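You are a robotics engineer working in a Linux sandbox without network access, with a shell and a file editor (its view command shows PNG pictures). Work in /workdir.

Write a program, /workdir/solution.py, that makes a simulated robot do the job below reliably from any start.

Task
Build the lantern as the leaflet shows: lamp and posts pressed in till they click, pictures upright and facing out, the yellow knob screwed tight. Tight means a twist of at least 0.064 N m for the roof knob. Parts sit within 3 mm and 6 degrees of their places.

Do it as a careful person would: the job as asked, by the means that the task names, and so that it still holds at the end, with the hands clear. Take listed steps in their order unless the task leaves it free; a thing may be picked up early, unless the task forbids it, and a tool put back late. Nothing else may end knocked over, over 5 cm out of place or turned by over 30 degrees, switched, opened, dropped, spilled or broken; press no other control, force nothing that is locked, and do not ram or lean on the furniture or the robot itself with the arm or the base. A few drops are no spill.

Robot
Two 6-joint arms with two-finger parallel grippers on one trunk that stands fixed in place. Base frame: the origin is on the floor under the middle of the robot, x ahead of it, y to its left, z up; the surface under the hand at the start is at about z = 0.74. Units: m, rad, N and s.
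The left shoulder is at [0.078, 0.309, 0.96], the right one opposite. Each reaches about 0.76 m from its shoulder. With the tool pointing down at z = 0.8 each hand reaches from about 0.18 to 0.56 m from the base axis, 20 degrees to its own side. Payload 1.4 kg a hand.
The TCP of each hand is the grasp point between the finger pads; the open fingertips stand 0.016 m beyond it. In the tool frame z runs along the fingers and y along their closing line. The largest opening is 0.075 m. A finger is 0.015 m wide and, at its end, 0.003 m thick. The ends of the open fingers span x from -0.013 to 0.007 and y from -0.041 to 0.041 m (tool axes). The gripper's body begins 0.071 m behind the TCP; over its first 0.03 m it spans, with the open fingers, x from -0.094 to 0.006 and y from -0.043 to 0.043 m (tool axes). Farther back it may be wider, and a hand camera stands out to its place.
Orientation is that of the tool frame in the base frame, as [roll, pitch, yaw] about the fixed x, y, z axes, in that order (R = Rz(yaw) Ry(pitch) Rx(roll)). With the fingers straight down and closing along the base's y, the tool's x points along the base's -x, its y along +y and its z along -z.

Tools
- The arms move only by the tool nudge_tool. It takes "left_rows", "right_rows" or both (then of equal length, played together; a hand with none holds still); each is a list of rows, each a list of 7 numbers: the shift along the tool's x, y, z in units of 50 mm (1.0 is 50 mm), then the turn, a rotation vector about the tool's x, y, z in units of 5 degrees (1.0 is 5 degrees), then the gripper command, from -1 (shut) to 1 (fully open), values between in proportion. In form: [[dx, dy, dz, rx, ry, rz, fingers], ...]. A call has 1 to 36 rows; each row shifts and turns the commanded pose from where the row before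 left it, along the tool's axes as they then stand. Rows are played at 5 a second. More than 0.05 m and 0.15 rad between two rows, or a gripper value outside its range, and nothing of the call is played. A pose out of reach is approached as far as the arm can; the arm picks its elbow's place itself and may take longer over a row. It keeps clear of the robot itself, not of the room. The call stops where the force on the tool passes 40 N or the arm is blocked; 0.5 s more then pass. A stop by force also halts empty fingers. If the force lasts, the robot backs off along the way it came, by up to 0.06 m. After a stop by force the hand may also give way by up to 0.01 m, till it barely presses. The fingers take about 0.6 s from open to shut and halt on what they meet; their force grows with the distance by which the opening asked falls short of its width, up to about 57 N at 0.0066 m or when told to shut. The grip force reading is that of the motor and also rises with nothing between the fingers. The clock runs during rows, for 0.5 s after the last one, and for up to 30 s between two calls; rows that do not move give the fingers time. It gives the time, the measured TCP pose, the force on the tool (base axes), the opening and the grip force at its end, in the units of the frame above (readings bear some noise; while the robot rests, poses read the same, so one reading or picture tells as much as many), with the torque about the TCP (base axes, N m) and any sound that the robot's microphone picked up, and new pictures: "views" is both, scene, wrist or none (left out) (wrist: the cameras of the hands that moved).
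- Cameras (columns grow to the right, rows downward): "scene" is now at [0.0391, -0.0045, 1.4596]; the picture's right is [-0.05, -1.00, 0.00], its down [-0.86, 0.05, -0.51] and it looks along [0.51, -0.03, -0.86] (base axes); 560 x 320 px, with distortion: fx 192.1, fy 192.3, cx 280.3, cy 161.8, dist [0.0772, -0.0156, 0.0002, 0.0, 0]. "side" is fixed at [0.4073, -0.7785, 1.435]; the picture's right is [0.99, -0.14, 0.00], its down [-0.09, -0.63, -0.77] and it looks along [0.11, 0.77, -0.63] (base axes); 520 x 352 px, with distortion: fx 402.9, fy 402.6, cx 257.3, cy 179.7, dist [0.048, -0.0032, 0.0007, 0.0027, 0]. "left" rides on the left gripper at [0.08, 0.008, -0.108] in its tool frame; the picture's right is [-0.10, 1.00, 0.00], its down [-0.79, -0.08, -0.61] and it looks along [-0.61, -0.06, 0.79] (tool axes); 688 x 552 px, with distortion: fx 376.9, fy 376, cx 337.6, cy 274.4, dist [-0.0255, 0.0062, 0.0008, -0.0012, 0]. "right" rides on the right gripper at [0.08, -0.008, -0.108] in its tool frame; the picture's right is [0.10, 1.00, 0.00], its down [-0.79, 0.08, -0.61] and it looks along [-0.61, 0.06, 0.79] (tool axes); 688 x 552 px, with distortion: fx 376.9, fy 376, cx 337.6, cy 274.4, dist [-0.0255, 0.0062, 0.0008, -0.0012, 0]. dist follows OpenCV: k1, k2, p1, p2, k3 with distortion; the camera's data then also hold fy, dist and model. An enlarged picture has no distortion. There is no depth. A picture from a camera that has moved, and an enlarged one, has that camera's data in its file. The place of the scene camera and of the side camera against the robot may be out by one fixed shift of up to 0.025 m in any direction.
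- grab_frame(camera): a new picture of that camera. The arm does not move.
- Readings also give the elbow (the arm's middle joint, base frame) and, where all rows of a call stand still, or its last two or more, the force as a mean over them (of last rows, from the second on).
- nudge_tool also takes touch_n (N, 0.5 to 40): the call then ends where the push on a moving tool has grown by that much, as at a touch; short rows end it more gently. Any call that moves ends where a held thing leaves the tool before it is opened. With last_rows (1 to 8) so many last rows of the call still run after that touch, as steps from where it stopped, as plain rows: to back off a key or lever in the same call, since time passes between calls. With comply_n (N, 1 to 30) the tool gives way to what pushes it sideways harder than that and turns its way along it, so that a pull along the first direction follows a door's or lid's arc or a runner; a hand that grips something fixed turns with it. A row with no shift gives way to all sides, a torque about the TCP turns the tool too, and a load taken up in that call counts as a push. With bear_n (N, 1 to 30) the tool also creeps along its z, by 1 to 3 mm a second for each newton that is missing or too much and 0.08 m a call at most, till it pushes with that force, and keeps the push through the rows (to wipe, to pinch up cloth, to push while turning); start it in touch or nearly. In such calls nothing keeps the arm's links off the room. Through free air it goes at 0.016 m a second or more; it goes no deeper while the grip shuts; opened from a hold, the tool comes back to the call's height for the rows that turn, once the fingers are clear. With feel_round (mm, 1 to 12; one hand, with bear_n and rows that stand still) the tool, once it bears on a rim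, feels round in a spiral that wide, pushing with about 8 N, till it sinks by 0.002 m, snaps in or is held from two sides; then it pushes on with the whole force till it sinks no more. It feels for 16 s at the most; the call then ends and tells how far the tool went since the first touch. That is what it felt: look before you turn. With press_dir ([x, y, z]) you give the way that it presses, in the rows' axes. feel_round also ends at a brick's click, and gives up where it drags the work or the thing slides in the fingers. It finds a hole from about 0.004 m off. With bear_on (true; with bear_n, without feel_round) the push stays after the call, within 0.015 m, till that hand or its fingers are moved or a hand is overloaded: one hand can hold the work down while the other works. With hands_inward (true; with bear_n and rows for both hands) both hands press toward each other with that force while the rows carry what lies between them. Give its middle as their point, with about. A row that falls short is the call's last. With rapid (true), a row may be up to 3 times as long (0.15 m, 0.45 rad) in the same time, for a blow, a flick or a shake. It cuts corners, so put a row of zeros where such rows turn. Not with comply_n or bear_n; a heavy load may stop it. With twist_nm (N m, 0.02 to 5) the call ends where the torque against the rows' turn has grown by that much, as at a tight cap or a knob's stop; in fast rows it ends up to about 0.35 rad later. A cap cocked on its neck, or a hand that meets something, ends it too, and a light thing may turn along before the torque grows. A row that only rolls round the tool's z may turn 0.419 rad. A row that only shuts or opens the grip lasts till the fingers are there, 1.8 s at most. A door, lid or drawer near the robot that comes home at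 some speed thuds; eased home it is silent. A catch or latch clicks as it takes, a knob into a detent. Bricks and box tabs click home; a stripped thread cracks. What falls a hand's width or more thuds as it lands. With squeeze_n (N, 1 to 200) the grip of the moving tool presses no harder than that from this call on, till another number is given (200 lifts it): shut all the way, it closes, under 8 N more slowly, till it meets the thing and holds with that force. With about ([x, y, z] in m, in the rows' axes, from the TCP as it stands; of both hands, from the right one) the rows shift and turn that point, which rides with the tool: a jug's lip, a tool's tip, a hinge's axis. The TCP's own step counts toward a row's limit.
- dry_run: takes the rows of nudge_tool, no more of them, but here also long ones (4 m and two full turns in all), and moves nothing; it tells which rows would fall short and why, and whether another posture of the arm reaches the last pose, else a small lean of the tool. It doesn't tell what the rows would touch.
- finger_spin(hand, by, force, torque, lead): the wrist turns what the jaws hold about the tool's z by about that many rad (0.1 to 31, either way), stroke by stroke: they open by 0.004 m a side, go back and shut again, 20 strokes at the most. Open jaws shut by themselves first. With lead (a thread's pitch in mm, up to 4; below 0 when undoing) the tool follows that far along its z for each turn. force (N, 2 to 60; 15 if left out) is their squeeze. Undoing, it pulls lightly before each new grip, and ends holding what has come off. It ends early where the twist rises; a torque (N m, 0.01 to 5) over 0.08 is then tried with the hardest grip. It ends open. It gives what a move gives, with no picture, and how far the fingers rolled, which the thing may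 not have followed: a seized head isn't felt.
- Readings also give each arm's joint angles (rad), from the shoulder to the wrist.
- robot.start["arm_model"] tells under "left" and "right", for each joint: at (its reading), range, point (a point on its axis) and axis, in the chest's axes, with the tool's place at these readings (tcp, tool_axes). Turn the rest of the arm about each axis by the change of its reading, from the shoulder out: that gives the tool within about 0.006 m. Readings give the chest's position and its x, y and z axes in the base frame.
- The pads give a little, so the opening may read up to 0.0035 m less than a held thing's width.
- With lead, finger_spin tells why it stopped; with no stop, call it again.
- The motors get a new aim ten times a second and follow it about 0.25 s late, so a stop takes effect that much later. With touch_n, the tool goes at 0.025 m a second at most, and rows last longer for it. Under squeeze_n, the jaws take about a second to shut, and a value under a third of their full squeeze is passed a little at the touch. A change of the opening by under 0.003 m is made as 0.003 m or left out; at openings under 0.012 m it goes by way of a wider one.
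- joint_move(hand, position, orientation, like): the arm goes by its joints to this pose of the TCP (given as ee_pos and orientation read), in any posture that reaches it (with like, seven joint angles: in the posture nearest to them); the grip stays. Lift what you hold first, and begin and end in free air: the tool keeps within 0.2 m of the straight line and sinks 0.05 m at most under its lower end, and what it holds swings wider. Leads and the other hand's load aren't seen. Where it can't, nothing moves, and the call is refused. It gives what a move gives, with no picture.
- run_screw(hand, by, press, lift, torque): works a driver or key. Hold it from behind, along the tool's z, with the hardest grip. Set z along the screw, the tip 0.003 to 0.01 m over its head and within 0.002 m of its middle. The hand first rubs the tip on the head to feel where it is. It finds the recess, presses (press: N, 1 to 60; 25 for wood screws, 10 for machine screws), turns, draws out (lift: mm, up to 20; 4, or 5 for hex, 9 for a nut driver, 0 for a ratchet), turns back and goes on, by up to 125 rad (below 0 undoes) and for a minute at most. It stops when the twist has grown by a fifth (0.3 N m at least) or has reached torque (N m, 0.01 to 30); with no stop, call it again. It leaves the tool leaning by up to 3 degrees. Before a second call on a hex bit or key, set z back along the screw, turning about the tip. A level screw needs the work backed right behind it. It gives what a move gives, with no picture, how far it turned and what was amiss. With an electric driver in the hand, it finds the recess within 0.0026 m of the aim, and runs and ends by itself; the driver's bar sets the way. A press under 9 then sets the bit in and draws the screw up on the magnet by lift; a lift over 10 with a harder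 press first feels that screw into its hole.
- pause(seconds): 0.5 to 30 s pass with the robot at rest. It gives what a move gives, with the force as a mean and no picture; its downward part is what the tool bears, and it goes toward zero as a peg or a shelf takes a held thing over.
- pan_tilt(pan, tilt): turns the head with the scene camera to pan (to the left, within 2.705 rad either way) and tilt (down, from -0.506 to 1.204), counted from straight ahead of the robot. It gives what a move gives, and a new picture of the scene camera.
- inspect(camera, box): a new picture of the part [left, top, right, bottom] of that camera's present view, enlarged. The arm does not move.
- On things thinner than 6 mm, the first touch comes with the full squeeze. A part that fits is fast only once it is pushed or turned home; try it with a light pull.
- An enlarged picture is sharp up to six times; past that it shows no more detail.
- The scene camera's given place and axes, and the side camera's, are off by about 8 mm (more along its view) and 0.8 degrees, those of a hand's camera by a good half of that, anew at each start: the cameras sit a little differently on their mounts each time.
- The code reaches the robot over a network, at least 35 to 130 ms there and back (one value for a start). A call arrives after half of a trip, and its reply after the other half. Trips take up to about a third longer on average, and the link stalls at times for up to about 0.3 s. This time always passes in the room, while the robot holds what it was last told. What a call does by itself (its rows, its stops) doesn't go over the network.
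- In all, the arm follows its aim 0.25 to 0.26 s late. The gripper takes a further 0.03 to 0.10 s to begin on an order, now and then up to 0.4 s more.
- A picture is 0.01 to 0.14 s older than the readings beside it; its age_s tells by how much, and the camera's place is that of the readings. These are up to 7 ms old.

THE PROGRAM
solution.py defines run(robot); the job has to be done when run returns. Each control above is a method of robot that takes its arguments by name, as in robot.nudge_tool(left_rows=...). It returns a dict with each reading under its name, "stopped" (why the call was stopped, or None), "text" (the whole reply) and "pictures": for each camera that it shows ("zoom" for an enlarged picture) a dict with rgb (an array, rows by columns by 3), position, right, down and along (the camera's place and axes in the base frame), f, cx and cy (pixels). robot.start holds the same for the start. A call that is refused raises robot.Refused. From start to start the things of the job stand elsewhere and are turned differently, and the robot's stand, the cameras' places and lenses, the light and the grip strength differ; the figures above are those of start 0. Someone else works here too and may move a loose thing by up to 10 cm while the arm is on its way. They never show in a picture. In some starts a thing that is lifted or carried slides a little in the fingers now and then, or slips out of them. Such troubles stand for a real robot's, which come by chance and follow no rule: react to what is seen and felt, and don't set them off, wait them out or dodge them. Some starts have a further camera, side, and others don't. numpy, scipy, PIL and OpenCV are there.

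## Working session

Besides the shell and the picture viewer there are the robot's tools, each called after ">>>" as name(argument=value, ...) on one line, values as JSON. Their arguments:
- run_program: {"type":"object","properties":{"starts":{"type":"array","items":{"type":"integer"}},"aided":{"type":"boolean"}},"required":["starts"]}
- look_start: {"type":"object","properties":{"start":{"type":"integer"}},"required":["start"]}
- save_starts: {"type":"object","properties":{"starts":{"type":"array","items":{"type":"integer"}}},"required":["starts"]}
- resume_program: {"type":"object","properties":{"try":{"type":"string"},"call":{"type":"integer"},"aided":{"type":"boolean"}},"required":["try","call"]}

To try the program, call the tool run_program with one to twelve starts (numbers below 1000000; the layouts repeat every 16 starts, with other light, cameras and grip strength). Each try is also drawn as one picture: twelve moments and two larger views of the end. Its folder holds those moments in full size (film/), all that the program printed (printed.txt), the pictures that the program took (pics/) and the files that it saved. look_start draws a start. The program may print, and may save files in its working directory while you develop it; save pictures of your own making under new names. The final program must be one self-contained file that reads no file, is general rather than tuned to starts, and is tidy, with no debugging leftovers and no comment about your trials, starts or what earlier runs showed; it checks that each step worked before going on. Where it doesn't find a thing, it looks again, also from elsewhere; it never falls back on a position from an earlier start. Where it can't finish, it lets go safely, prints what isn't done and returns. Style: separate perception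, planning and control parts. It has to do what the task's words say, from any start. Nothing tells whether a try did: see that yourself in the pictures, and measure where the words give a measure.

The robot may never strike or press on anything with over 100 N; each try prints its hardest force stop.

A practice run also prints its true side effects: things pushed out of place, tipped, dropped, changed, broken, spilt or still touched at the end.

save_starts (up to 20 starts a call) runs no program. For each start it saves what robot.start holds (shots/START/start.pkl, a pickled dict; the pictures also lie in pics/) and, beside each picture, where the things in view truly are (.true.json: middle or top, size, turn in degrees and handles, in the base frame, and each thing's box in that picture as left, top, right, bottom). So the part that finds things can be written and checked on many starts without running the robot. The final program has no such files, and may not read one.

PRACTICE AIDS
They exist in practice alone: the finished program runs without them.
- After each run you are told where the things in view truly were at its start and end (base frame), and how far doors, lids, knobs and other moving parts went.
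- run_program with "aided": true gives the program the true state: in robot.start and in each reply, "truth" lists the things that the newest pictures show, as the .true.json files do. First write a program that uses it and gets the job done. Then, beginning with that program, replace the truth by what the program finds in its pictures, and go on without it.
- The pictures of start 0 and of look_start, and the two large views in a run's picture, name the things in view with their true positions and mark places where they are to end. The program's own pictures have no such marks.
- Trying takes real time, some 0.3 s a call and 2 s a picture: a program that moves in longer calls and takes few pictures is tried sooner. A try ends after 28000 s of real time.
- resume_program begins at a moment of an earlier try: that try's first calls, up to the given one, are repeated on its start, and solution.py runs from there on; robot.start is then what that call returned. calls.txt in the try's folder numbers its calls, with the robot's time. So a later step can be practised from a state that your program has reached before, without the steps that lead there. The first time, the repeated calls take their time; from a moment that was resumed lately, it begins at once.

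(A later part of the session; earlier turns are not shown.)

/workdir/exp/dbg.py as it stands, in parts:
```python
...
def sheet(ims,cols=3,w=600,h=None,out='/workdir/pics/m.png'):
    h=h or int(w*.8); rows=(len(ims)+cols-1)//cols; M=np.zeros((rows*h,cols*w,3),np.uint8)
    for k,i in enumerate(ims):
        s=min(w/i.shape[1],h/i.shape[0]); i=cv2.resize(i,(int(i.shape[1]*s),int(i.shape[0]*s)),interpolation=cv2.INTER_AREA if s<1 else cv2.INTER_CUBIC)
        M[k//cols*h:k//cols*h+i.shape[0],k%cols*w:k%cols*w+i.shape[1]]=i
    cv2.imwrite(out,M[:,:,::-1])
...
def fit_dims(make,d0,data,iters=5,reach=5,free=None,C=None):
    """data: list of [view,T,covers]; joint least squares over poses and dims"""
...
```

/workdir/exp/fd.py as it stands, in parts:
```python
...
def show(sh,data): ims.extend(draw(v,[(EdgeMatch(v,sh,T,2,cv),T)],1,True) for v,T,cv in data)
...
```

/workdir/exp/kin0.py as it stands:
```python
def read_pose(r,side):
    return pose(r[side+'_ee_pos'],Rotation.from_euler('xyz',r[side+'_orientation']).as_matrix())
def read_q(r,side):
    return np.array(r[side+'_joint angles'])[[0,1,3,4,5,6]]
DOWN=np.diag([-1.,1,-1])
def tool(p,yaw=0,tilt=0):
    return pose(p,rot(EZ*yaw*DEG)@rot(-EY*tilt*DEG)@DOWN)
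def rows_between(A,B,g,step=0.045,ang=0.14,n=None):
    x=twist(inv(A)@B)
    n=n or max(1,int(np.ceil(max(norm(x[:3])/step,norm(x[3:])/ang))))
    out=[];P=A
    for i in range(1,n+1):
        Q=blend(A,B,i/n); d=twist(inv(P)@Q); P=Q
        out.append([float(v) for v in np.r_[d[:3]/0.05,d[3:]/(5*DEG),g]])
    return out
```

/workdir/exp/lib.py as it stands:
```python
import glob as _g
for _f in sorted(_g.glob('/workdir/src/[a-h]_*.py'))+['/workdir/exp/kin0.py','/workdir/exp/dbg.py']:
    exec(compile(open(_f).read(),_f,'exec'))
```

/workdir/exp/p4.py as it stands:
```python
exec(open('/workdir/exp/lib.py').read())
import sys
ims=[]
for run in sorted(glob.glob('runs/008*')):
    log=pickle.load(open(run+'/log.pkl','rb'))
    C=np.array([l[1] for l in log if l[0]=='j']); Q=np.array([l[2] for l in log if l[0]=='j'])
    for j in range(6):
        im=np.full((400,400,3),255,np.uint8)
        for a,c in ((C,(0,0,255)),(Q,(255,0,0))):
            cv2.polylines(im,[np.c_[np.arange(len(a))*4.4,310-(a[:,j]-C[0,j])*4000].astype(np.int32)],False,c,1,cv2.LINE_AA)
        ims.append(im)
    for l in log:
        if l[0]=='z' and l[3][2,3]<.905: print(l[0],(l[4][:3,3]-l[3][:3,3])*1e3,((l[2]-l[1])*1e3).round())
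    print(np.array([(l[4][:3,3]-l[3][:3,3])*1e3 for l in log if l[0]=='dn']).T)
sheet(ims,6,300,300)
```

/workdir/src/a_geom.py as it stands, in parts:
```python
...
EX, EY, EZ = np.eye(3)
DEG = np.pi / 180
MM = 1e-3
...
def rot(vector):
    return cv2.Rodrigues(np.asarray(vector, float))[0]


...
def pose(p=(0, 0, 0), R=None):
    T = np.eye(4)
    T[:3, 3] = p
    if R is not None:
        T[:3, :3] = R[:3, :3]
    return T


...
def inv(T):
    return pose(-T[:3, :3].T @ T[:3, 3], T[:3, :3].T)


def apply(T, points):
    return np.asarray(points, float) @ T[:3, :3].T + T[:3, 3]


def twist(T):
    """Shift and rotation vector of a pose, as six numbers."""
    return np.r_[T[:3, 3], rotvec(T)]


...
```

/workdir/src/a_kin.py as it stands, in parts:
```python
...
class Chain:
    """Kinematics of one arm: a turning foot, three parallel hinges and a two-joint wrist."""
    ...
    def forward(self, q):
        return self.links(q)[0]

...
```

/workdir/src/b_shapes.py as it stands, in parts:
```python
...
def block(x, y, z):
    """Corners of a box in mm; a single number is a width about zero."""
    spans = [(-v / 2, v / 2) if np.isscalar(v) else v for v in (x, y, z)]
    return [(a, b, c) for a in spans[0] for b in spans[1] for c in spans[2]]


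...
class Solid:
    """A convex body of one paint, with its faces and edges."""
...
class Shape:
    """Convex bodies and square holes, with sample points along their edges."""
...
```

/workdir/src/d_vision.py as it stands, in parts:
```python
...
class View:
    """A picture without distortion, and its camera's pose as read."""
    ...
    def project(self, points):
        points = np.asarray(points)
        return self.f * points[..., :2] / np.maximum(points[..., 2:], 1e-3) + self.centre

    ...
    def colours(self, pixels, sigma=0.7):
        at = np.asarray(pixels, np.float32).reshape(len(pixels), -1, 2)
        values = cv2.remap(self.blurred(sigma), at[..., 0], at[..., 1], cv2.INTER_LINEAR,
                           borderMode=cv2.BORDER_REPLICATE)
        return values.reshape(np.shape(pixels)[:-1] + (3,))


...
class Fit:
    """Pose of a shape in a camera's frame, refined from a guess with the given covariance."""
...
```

View /workdir/pics/m2.png

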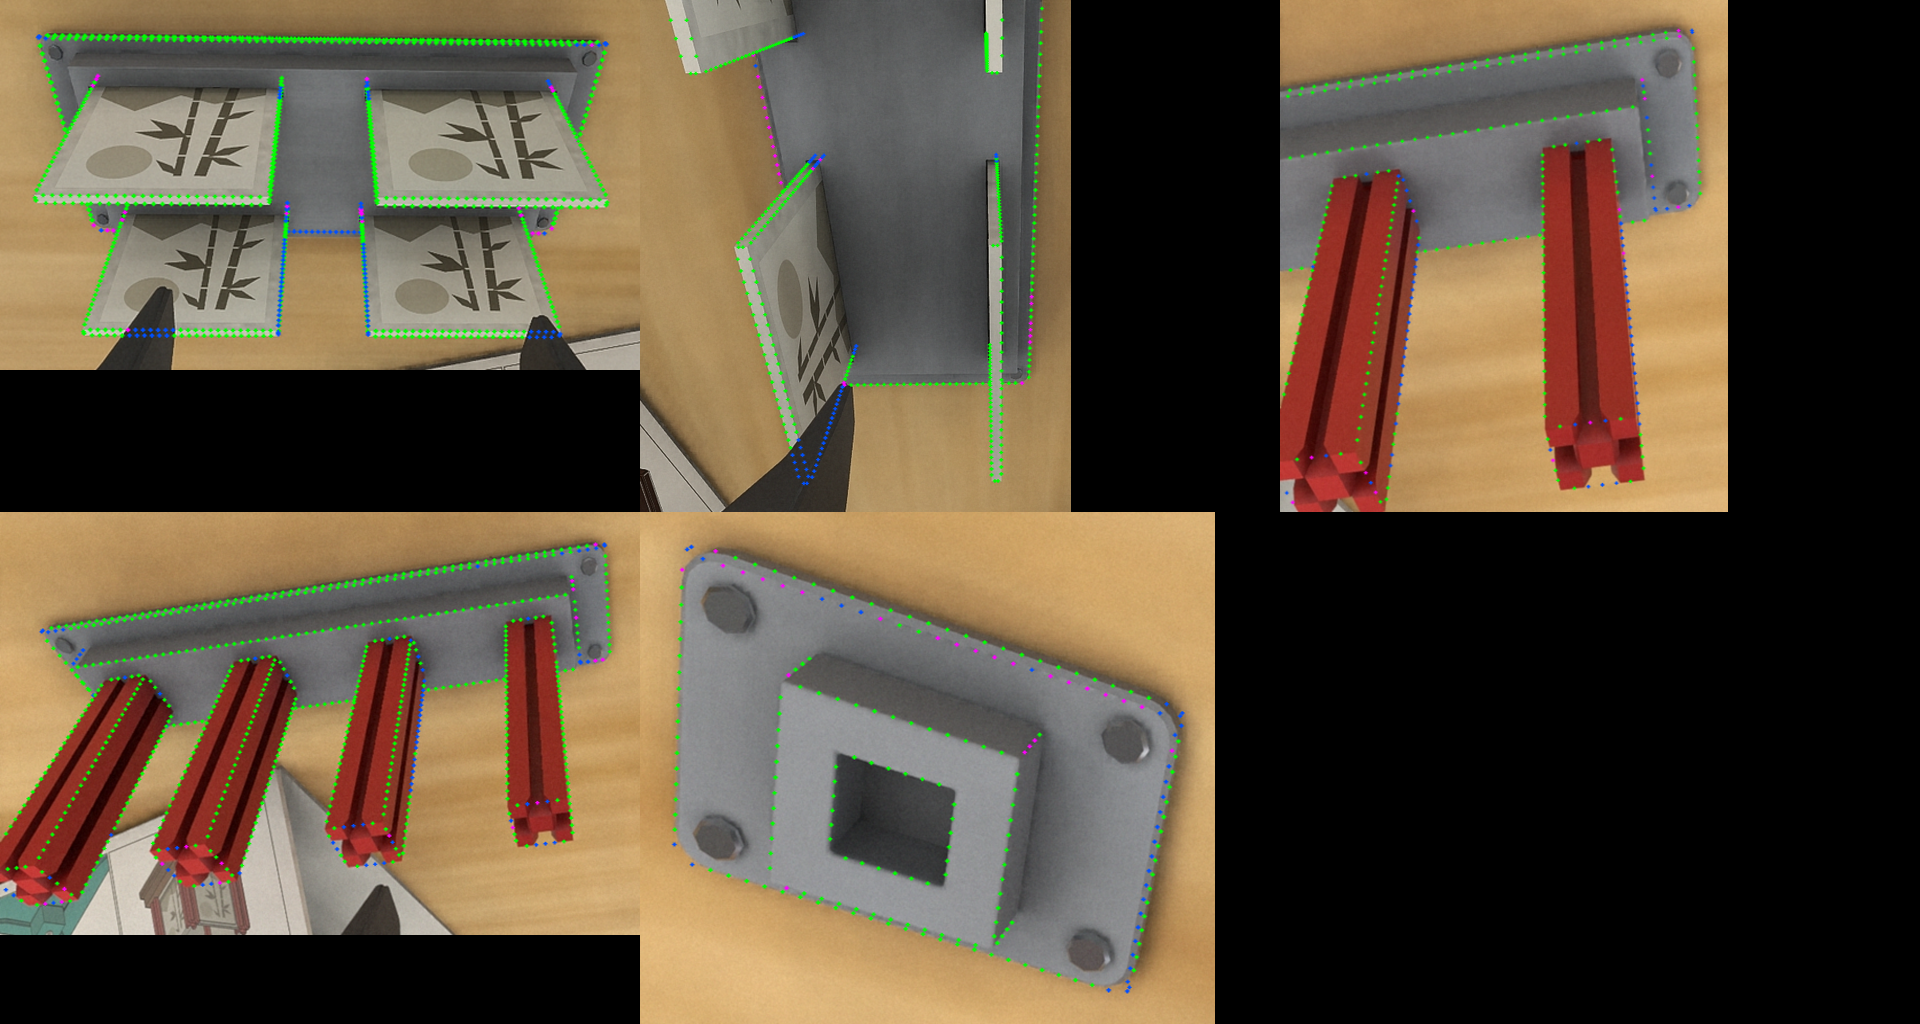

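View /workdir/pics/m.png

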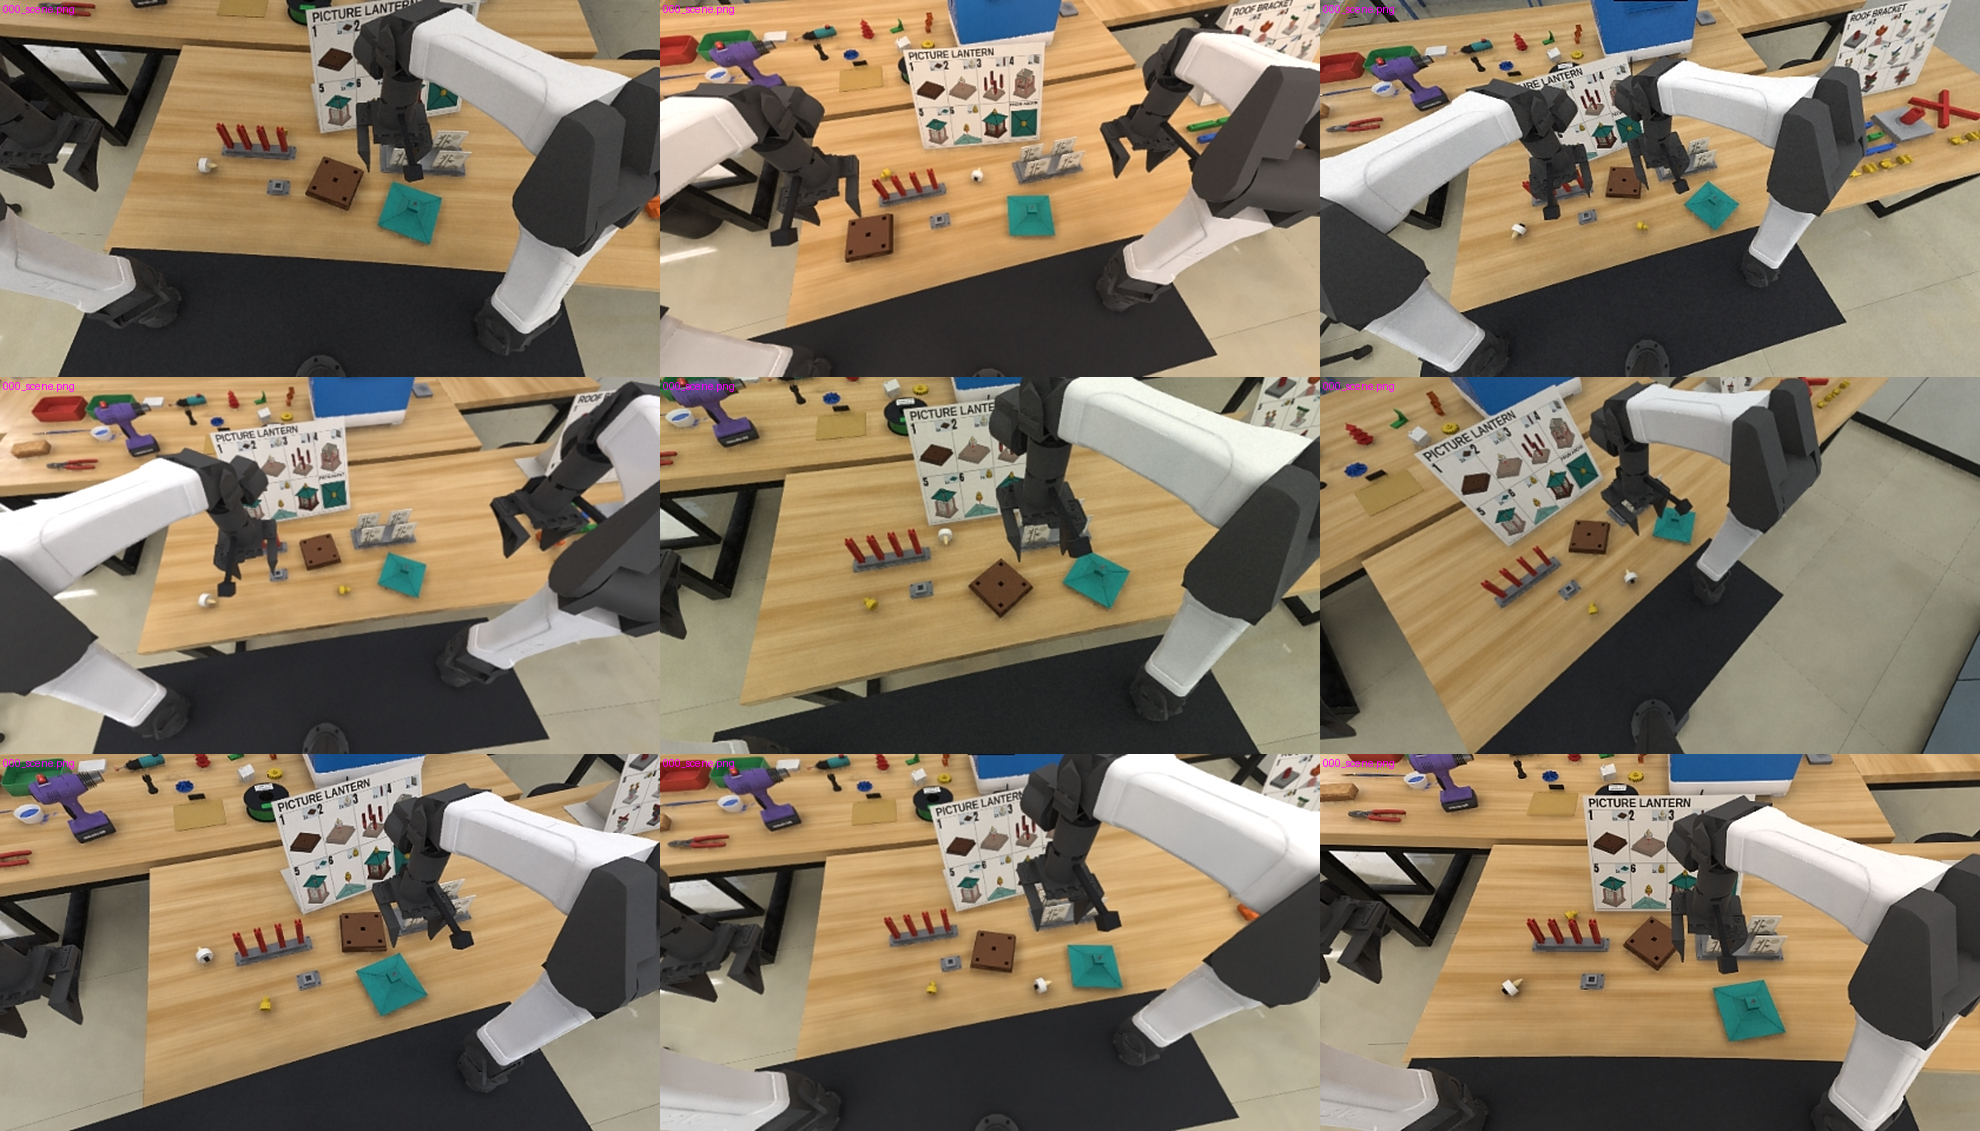

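```bash
cd /workdir && cat > /tmp/a.py <<'E'
exec(open('/workdir/exp/lib.py').read())
np.set_printoptions(precision=3)
def ortho(v,z,x0=-.15,x1=.9,y0=-.65,y1=.6,res=.002):
    X,Y=np.meshgrid(np.arange(x1,x0,-res),np.arange(y1,y0,-res),indexing='ij')
    px=v.project(apply(inv(v.pose),np.dstack([X,Y,X*0+z])))
    im=v.colours(px,.5).astype(np.uint8)
    for x in np.arange(-.1,.9,.1): im[int((x1-x)/res),::4]=(0,0,255)
    for y in np.arange(-.6,.6,.1): im[::4,int((y1-y)/res)]=(0,0,255)
    im[int(x1/res)]=(255,0,0); im[:,int(y1/res)]=(255,0,0)
    return im
ims=[]
for k,z in ((0,.893),(3,.893),(3,.74)):
    s=pickle.load(open(f'shots/{k}/start.pkl','rb')); ims.append(ortho(View('s',s['pictures']['scene']),z))
sheet(ims,3,625,525,'/workdir/pics/m2.png')
for k in range(16):
    for f in glob.glob(f'shots/{k}/pics/*.true.json'):
        L=[t for t in json.load(open(f))['things'] if 'leaf' in t['name'] or 'instr' in t['name'] or 'stand' in t['name']]
        if L: print(k,[(t['name'],t['centre'],t['size'],t['yaw']) for t in L]); break
E
python /tmp/a.py; python exp/p4.py; cat runs/009_start0/printed.txt | tail -30
```

```text
1 [('leaflet', [0.695, -0.129, 0.873], [0.42, 0.193, 0.265], -76.0)]
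2 [('leaflet', [0.708, -0.124, 0.873], [0.42, 0.193, 0.265], -76.0)]
4 [('leaflet', [0.698, 0.043, 0.873], [0.42, 0.193, 0.265], -79.0)]
8 [('leaflet', [0.709, 0.004, 0.873], [0.42, 0.193, 0.265], -99.0)]
9 [('leaflet', [0.671, 0.031, 0.873], [0.42, 0.193, 0.265], -84.0)]
12 [('leaflet', [0.706, -0.274, 0.873], [0.42, 0.193, 0.265], -81.0)]
13 [('leaflet', [0.674, -0.184, 0.873], [0.42, 0.193, 0.265], -82.0)]
14 [('leaflet', [0.724, 0.032, 0.873], [0.42, 0.193, 0.265], -89.0)]
15 [('leaflet', [0.693, -0.041, 0.873], [0.42, 0.193, 0.265], -90.0)]
z [-0.1 -0.5 -1.1] [  3.  13. -14.  15.   9.   5.]
z [ 0.7  0.1 -0.2] [  3.  11. -15.  12.  10.   5.]
z [0.8 0.2 0.7] [  3.  11. -18.  16.  10.   5.]
z [ 0.4 -0.1  0.7] [  3.  11. -18.  17.   9.   5.]
z [0.4 0.3 0.5] [  4.  10. -16.  14.  10.   4.]
z [0.7 0.  0.3] [  3.   8. -13.  11.  10.   5.]
[[ 0.6  0.7  0.5  0.9  1.   0.9  1.1  0.8  0.6  1.3  0.9  0.5  0.5  0.3  0.3  0.6  0.8  1.7  1.6  1.1]
 [ 0.   0.   0.1  0.2  0.3  0.3  0.3 -0.1 -0.1  0.5  0.4  0.1  0.6  0.1 -0.1  0.2  0.1  0.5  0.5  0.3]
 [ 0.3  1.   1.9  2.2  3.1  2.1  2.2  1.7  2.8  2.7  3.6  3.   3.1  3.4  3.   3.8  4.5  5.1  6.1  5.1]]
z [-0.5 -0.9 -0.3] [  3.   9. -10.  14.  10.   8.]
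z [-0.5 -1.3  0.1] [ 2.  5. -7. 12. 11.  7.]
z [-0.9 -1.2 -0.6] [ 3.  5. -4.  9. 11.  8.]
z [-0.6 -1.3  0.1] [ 2.  5. -7. 12. 11.  7.]
z [-0.9 -1.5  0.2] [ 2.  6. -8. 14. 11.  7.]
z [-0.4 -1.1  0. ] [ 3.  4. -5. 10. 12.  8.]
[[-0.4 -0.7 -0.4 -0.7 -0.8 -0.9 -0.1 -0.6 -1.1 -1.  -0.8 -0.7 -0.7 -1.  -1.4 -0.5 -0.5 -0.4  0.9 -0.1]
 [-1.1 -1.1 -1.3 -1.4 -1.2 -1.7 -1.1 -1.3 -1.4 -1.1 -1.2 -1.5 -1.5 -1.2 -0.7  0.3 -0.5 -0.3  0.  -0.5]
 [ 0.   0.1  0.9  1.2  1.1  0.6  1.6  1.7  1.7  1.9  2.6  2.3  3.3  3.5  3.6  4.3  4.   4.8  5.1  5.3]]
left 0.37 [  0.9  -5.3  -2.6   6.5  -7.  -14.3] 0.075 [-4.0, 2.6, -0.3] []
left 0.55 [ -1.5  -1.4  -1.6  -5.5 -10.   10.3] 0.075 [-0.7, -0.9, -0.5] []
left 0.52 [ -1.8  -1.9  -2.8  -0.5 -18.   10.5] 0.075 [-5.3, 1.9, -0.5] []
left 0.55 [  2.4  -1.4   3.  -12.7  13.9  14.1] 0.075 [3.7, -2.3, 1.2] []
left 0.31 [ -2.2  -0.1  -2.5  -5.2 -15.5  -3.6] 0.075 [-8.5, -0.3, -1.3] []
left 0.25 [-0.3  0.4 -4.5 -7.1  5.1 -1.5] 0.075 [-7.8, -0.4, -0.2] []
left 0.25 [  0.4  -0.3   0.2  -4.5 -10.1  14.8] 0.075 [-3.0, 0.0, -0.4] []
left 0.43 [  1.3  -1.    6.8   2.1  21.  -10.1] 0.075 [6.0, -1.7, -1.3] []
left 0.49 [ 1.6 -0.7  1.4  5.4 -4.9 -3.4] 0.075 [0.3, -0.6, 2.8] []
left 0.51 [-2.5 -2.  -6.   6.  -6.9 -1.5] 0.0154 [2.2, -1.5, 2.5] []
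left 0.46 [ 5.9 -0.7  9.5  1.1 23.1 -1.5] 0.0154 [-1.9, 1.1, -3.1] []
left 0.46 [ 1.6  2.3  8.6 -9.9 19.1 -9.4] 0.0152 [0.0, 1.0, -3.2] []
right 0.59 [ 2.7 -1.7 -0.1  3.5 12.1  5.5] 0.075 [2.6, -1.1, 1.4] []
right 0.66 [-3.8 -3.9 -1.8 19.2  2.4 -3.5] 0.075 [0.1, -1.0, 1.4] []
left 0.39 [ -0.1  -3.2  -4.4  13.7 -13.9  13.6] 0.0152 [-2.6, 1.5, -0.8] []
left 0.59 [ 4.1  0.6  2.  -3.3 17.1 -4.8] 0.0152 [5.2, -4.6, 2.4] []
right 0.32 [  1.6   0.7  -2.  -10.6  -8.9 -12.6] 0.075 [-4.7, 0.0, -2.6] []
right 0.39 [ 5.3 -0.4 -4.5  6.2  3.5  3.5] 0.075 [-8.3, 1.7, -2.2] []
right 0.28 [ -0.6  -1.   -4.4   6.7 -18.   10.7] 0.075 [-4.3, -0.9, -0.6] []
right 0.39 [ 0.7 -0.3 -5.5  8.6 -9.  10.2] 0.075 [-4.9, -0.8, 0.1] []
right 0.49 [  0.4   0.5   0.8  -1.5  15.  -16.2] 0.075 [0.7, 0.2, -0.2] []
right 0.76 [ -2.    0.5  -5.9  -3.7 -12.  -12.2] 0.075 [0.3, 0.0, 2.0] []
right 0.88 [ 0.5 -0.5  1.8 -1.6 -9.  -4.2] 0.075 [-0.5, 1.9, 1.5] []
right 0.89 [ -2.3   2.4  -7.7  -7.6 -12.   -5.3] 0.0255 [-2.4, 0.3, 3.6] []
right 0.38 [ 2.5 -0.3 11.3 -5.6 17.  -2.2] 0.0255 [0.2, -1.4, -3.7] []
left 0.68 [-1.5  2.3  1.  -2.9  8.6 -2.3] 0.0152 [3.6, -0.7, 1.4] []
right 0.28 [  2.7   0.2   2.6  -1.5 -10.    8.7] 0.0255 [-4.2, -3.1, -3.4] []
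right 0.91 [ 7.   0.8  2.9 -8.2 31.2 15.2] 0.0255 [3.0, 1.1, -1.1] []
right 0.37 [ 2.  -1.9  0.9 14.1 10.3  1.9] 0.0255 [-0.6, 1.0, 1.5] []
```

View /workdir/pics/m2.png

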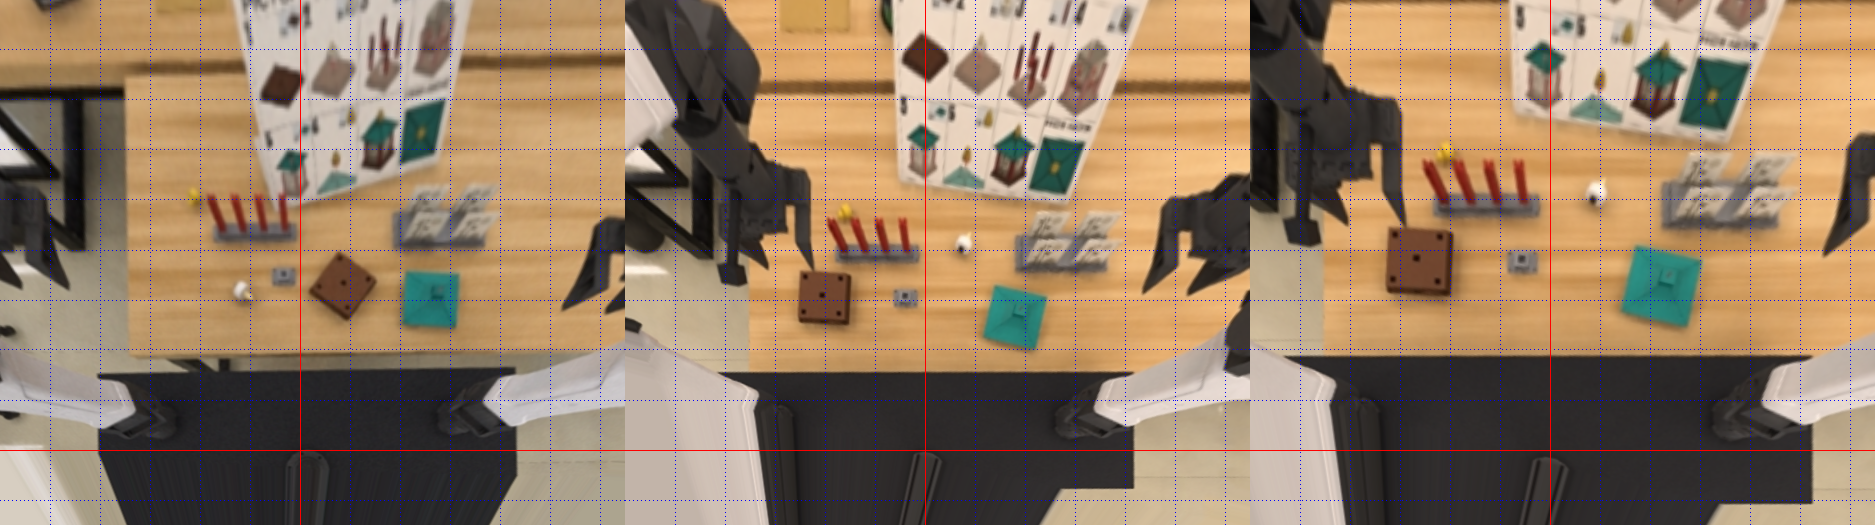

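View /workdir/pics/m.png

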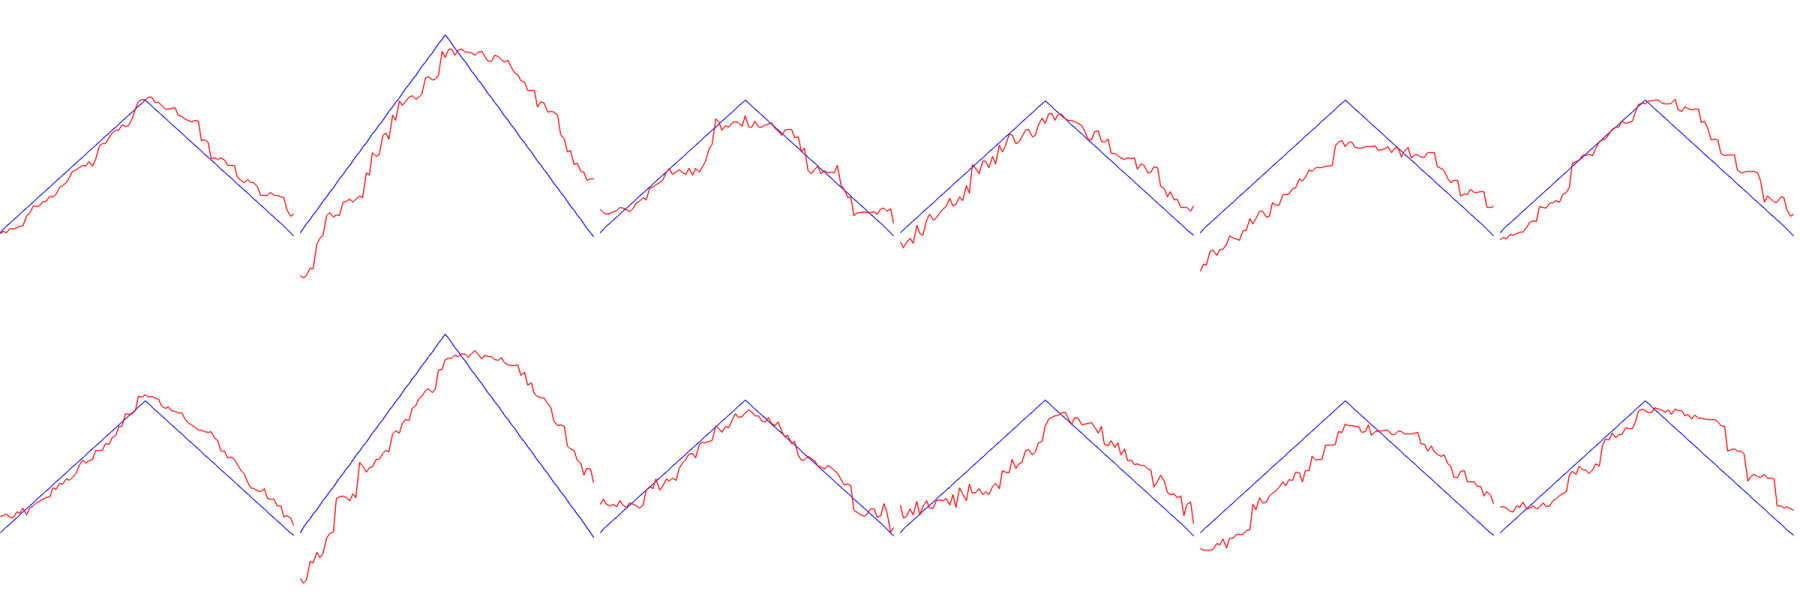

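```bash
cd /workdir && cat > /tmp/a.py <<'E'
exec(open('/workdir/exp/lib.py').read())
s,log=pickle.load(open('runs/006_start2/log.pkl','rb'))
for side in ('left','right'):
    ch=Chain(s['arm_model'][side],pose([0,0,.96]))
    E=np.array([twist(inv(ch.forward(read_q(r,side)))@read_pose(r,side))*1e3 for t,sd,c,r in log if sd==side]); print(E.mean(0),E.std(0))
    E=np.array([twist(inv(ch.forward(read_q(r,side)))@View(side,r['pictures'][side]).pose)*1e3 for t,sd,c,r in log if sd==side and r['pictures']]); print(E.mean(0),E.std(0))
    E=np.array([twist(inv(read_pose(r,side))@View(side,r['pictures'][side]).pose)*1e3 for t,sd,c,r in log if sd==side and r['pictures']]); print(E.mean(0),E.std(0))
for t,sd,c,r in log[3:12]: print(r['left_joint angles'],r['left_ee_pos'],r['left_orientation'],r['left_elbow'])
print(log[5][3]['text']); print({k:v for k,v in log[5][3]['pictures']['right'].items() if k!='rgb'})
E
python /tmp/a.py
```

```text
[ 0.06  0.05  0.01 -0.05  0.38  0.07] [0.23 0.24 0.27 1.   1.11 0.9 ]
[  79.39    7.68 -107.06 -495.73 -546.35 1601.61] [0.21 0.23 0.23 1.16 0.58 0.56]
[  79.33    7.64 -107.08 -496.13 -546.77 1601.49] [0.16 0.18 0.17 0.88 1.   0.61]
[-0.04 -0.02 -0.11  0.36 -0.5  -0.19] [0.29 0.2  0.22 0.91 1.17 0.84]
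[  80.86   -8.15 -106.9  -534.43 -484.   1414.77] [0.17 0.17 0.16 0.89 1.1  0.75]
[  80.78   -8.14 -106.84 -534.37 -483.21 1415.47] [0.13 0.16 0.15 0.83 0.75 0.65]
[-0.482, -0.026, 0.0, 1.855, 1.304, 1.574, -0.476] [0.2529, 0.4243, 0.979] [3.133, 0.007, -3.138] [0.072, 0.3061, 1.2239]
[-0.482, -0.026, 0.0, 1.855, 1.304, 1.574, -0.476] [0.2529, 0.4243, 0.979] [3.133, 0.007, -3.138] [0.072, 0.3061, 1.2239]
[-0.482, -0.026, 0.0, 1.855, 1.304, 1.574, -0.476] [0.2529, 0.4243, 0.979] [3.134, 0.007, -3.138] [0.072, 0.3061, 1.2239]
[-0.482, -0.026, 0.0, 1.855, 1.304, 1.574, -0.476] [0.2529, 0.4243, 0.979] [3.134, 0.007, -3.138] [0.072, 0.3061, 1.2239]
[-0.482, -0.026, 0.0, 1.855, 1.304, 1.574, -0.476] [0.2529, 0.4243, 0.979] [3.134, 0.007, -3.138] [0.072, 0.3061, 1.2239]
[-0.482, -0.026, 0.0, 1.855, 1.304, 1.574, -0.476] [0.2529, 0.4243, 0.979] [3.134, 0.007, -3.138] [0.072, 0.3061, 1.2239]
[-0.482, -0.026, 0.0, 1.855, 1.304, 1.574, -0.476] [0.2529, 0.4243, 0.979] [3.134, 0.007, -3.138] [0.072, 0.3061, 1.2239]
[-0.482, -0.026, 0.0, 1.855, 1.304, 1.574, -0.476] [0.2529, 0.4243, 0.979] [3.134, 0.007, -3.138] [0.072, 0.3061, 1.2239]
[-0.482, -0.026, 0.0, 1.855, 1.304, 1.574, -0.476] [0.2529, 0.4243, 0.979] [3.134, 0.007, -3.138] [0.072, 0.3061, 1.2239]
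t: 14.5
left_ee_pos: [0.2529, 0.4243, 0.979]
left_orientation: [3.134, 0.007, -3.138]
left_contact_force: [2.1, 2.9, 1.6]
left_mean force: [2.22, 2.46, 1.29]
left_moment: [0.05, -0.02, -0.05]
left_width: 0.075
left_grip_force: 0.1
left_joint angles: [-0.482, -0.026, 0.0, 1.855, 1.304, 1.574, -0.476]
left_elbow: [0.072, 0.3061, 1.2239]
right_ee_pos: [0.3458, -0.0289, 0.8822]
right_orientation: [3.135, 0.009, -2.981]
right_contact_force: [-3.4, -3.5, -0.3]
right_mean force: [-5.87, -5.29, -1.2]
right_moment: [0.09, -0.03, -0.03]
right_width: 0.075
right_grip_force: 0.0
right_joint angles: [0.7, 0.653, 0.0, 1.346, 1.131, 1.569, 0.541]
right_elbow: [0.198, -0.1841, 1.1701]
right joints allow a turn about the tool's z of: [1.571, -2.618]
chest position: [0.0, 0.0, 0.9601]
chest axes: [[1.0, 0.0, 0.0], [0.0, 1.0, 0.0], [0.0, 0.0, 1.0]]
head pan, tilt: [-0.243, 1.093]
{'position': array([ 0.27, -0.05,  0.99]), 'right': array([-0.25,  0.97,  0.01]), 'down': array([0.76, 0.2 , 0.62]), 'along': array([ 0.6 ,  0.16, -0.79]), 'f': 376.9, 'cx': 337.6, 'cy': 274.4, 'fy': 376.0, 'dist': array([-0.03,  0.01,  0.  , -0.  ,  0.  ]), 'model': 'radial', 'age_s': 0.033}
```

```bash
cd /workdir && cat > /tmp/a.py <<'E'
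__name__='x'
exec(open('/workdir/exp/fd.py').read())
for tag,c,r,z,t in log[:5]:
    v=View(c,z); print(twist(inv(read_pose(r,c))@v.pose)*1e3,v.f,v.centre,v.size)
def leaf(w=420,d=150,h=265):
    return Shape([Solid(block((0,3),w,(0,1))+block((d,d+3),w,(h-1,h)),'pale')],spacing=10*MM)
D=[]
for k,c,y in ((2,(.708,-.124),-76),(8,(.709,.004),-99),(9,(.671,.031),-84),(14,(.724,.032),-89),(15,(.693,-.041),-90),(13,(.674,-.184),-82)):
    v=View('s',pickle.load(open(f'shots/{k}/start.pkl','rb'))['pictures']['scene'])
    G=inv(v.pose)@pose([*c,.74],rot(EZ*(y+90)*DEG))@pose([-.096,0,0]); F=Fit(v,leaf(),G,cov(8,.7),10); print(F.share,twist(inv(G)@F.pose)*1e3); D.append([v,F.pose,()])
d=fit_dims(leaf,dict(d=150),D,8,6,C=cov(1,.03)); show(leaf(**d),D); sheet(ims,6,300)
E
python /tmp/a.py
```

```text
[  79.23    7.52 -107.31 -495.46 -548.11 1603.14] 1834.2 [294.3 881.4] [688 548]
[  79.36    7.64 -107.06 -497.17 -548.69 1602.53] 1817.9 [340.8 892.9] [688 548]
[  79.33    7.73 -107.24 -495.76 -548.21 1603.3 ] 1816.6 [335.8 907.3] [688 548]
[  79.16    7.74 -107.21 -495.99 -547.48 1602.32] 1820.6 [340.9 825.4] [688 548]
[  79.16    7.74 -107.21 -495.99 -547.48 1602.32] 1598.5 [1029.4  663.8] [688 548]
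0.6299212598425197 [10.72 14.63 17.76 -7.18  0.23  7.65]
0.7733333333333333 [ 11.46 -23.03  -8.57   6.88  -6.42  -1.18]
0.6933333333333334 [ 1.32 23.   -8.96  2.59 -1.06  1.18]
0.6133333333333333 [  3.85  -0.89  -4.71 -11.57  -0.     5.08]
0.76 [10.58  1.01  1.56 -7.34 -4.68 -1.4 ]
0.54 [ 5.07 -8.   12.26  6.12  0.51 -3.91]
{'d': '147.86+-0.30'}
```

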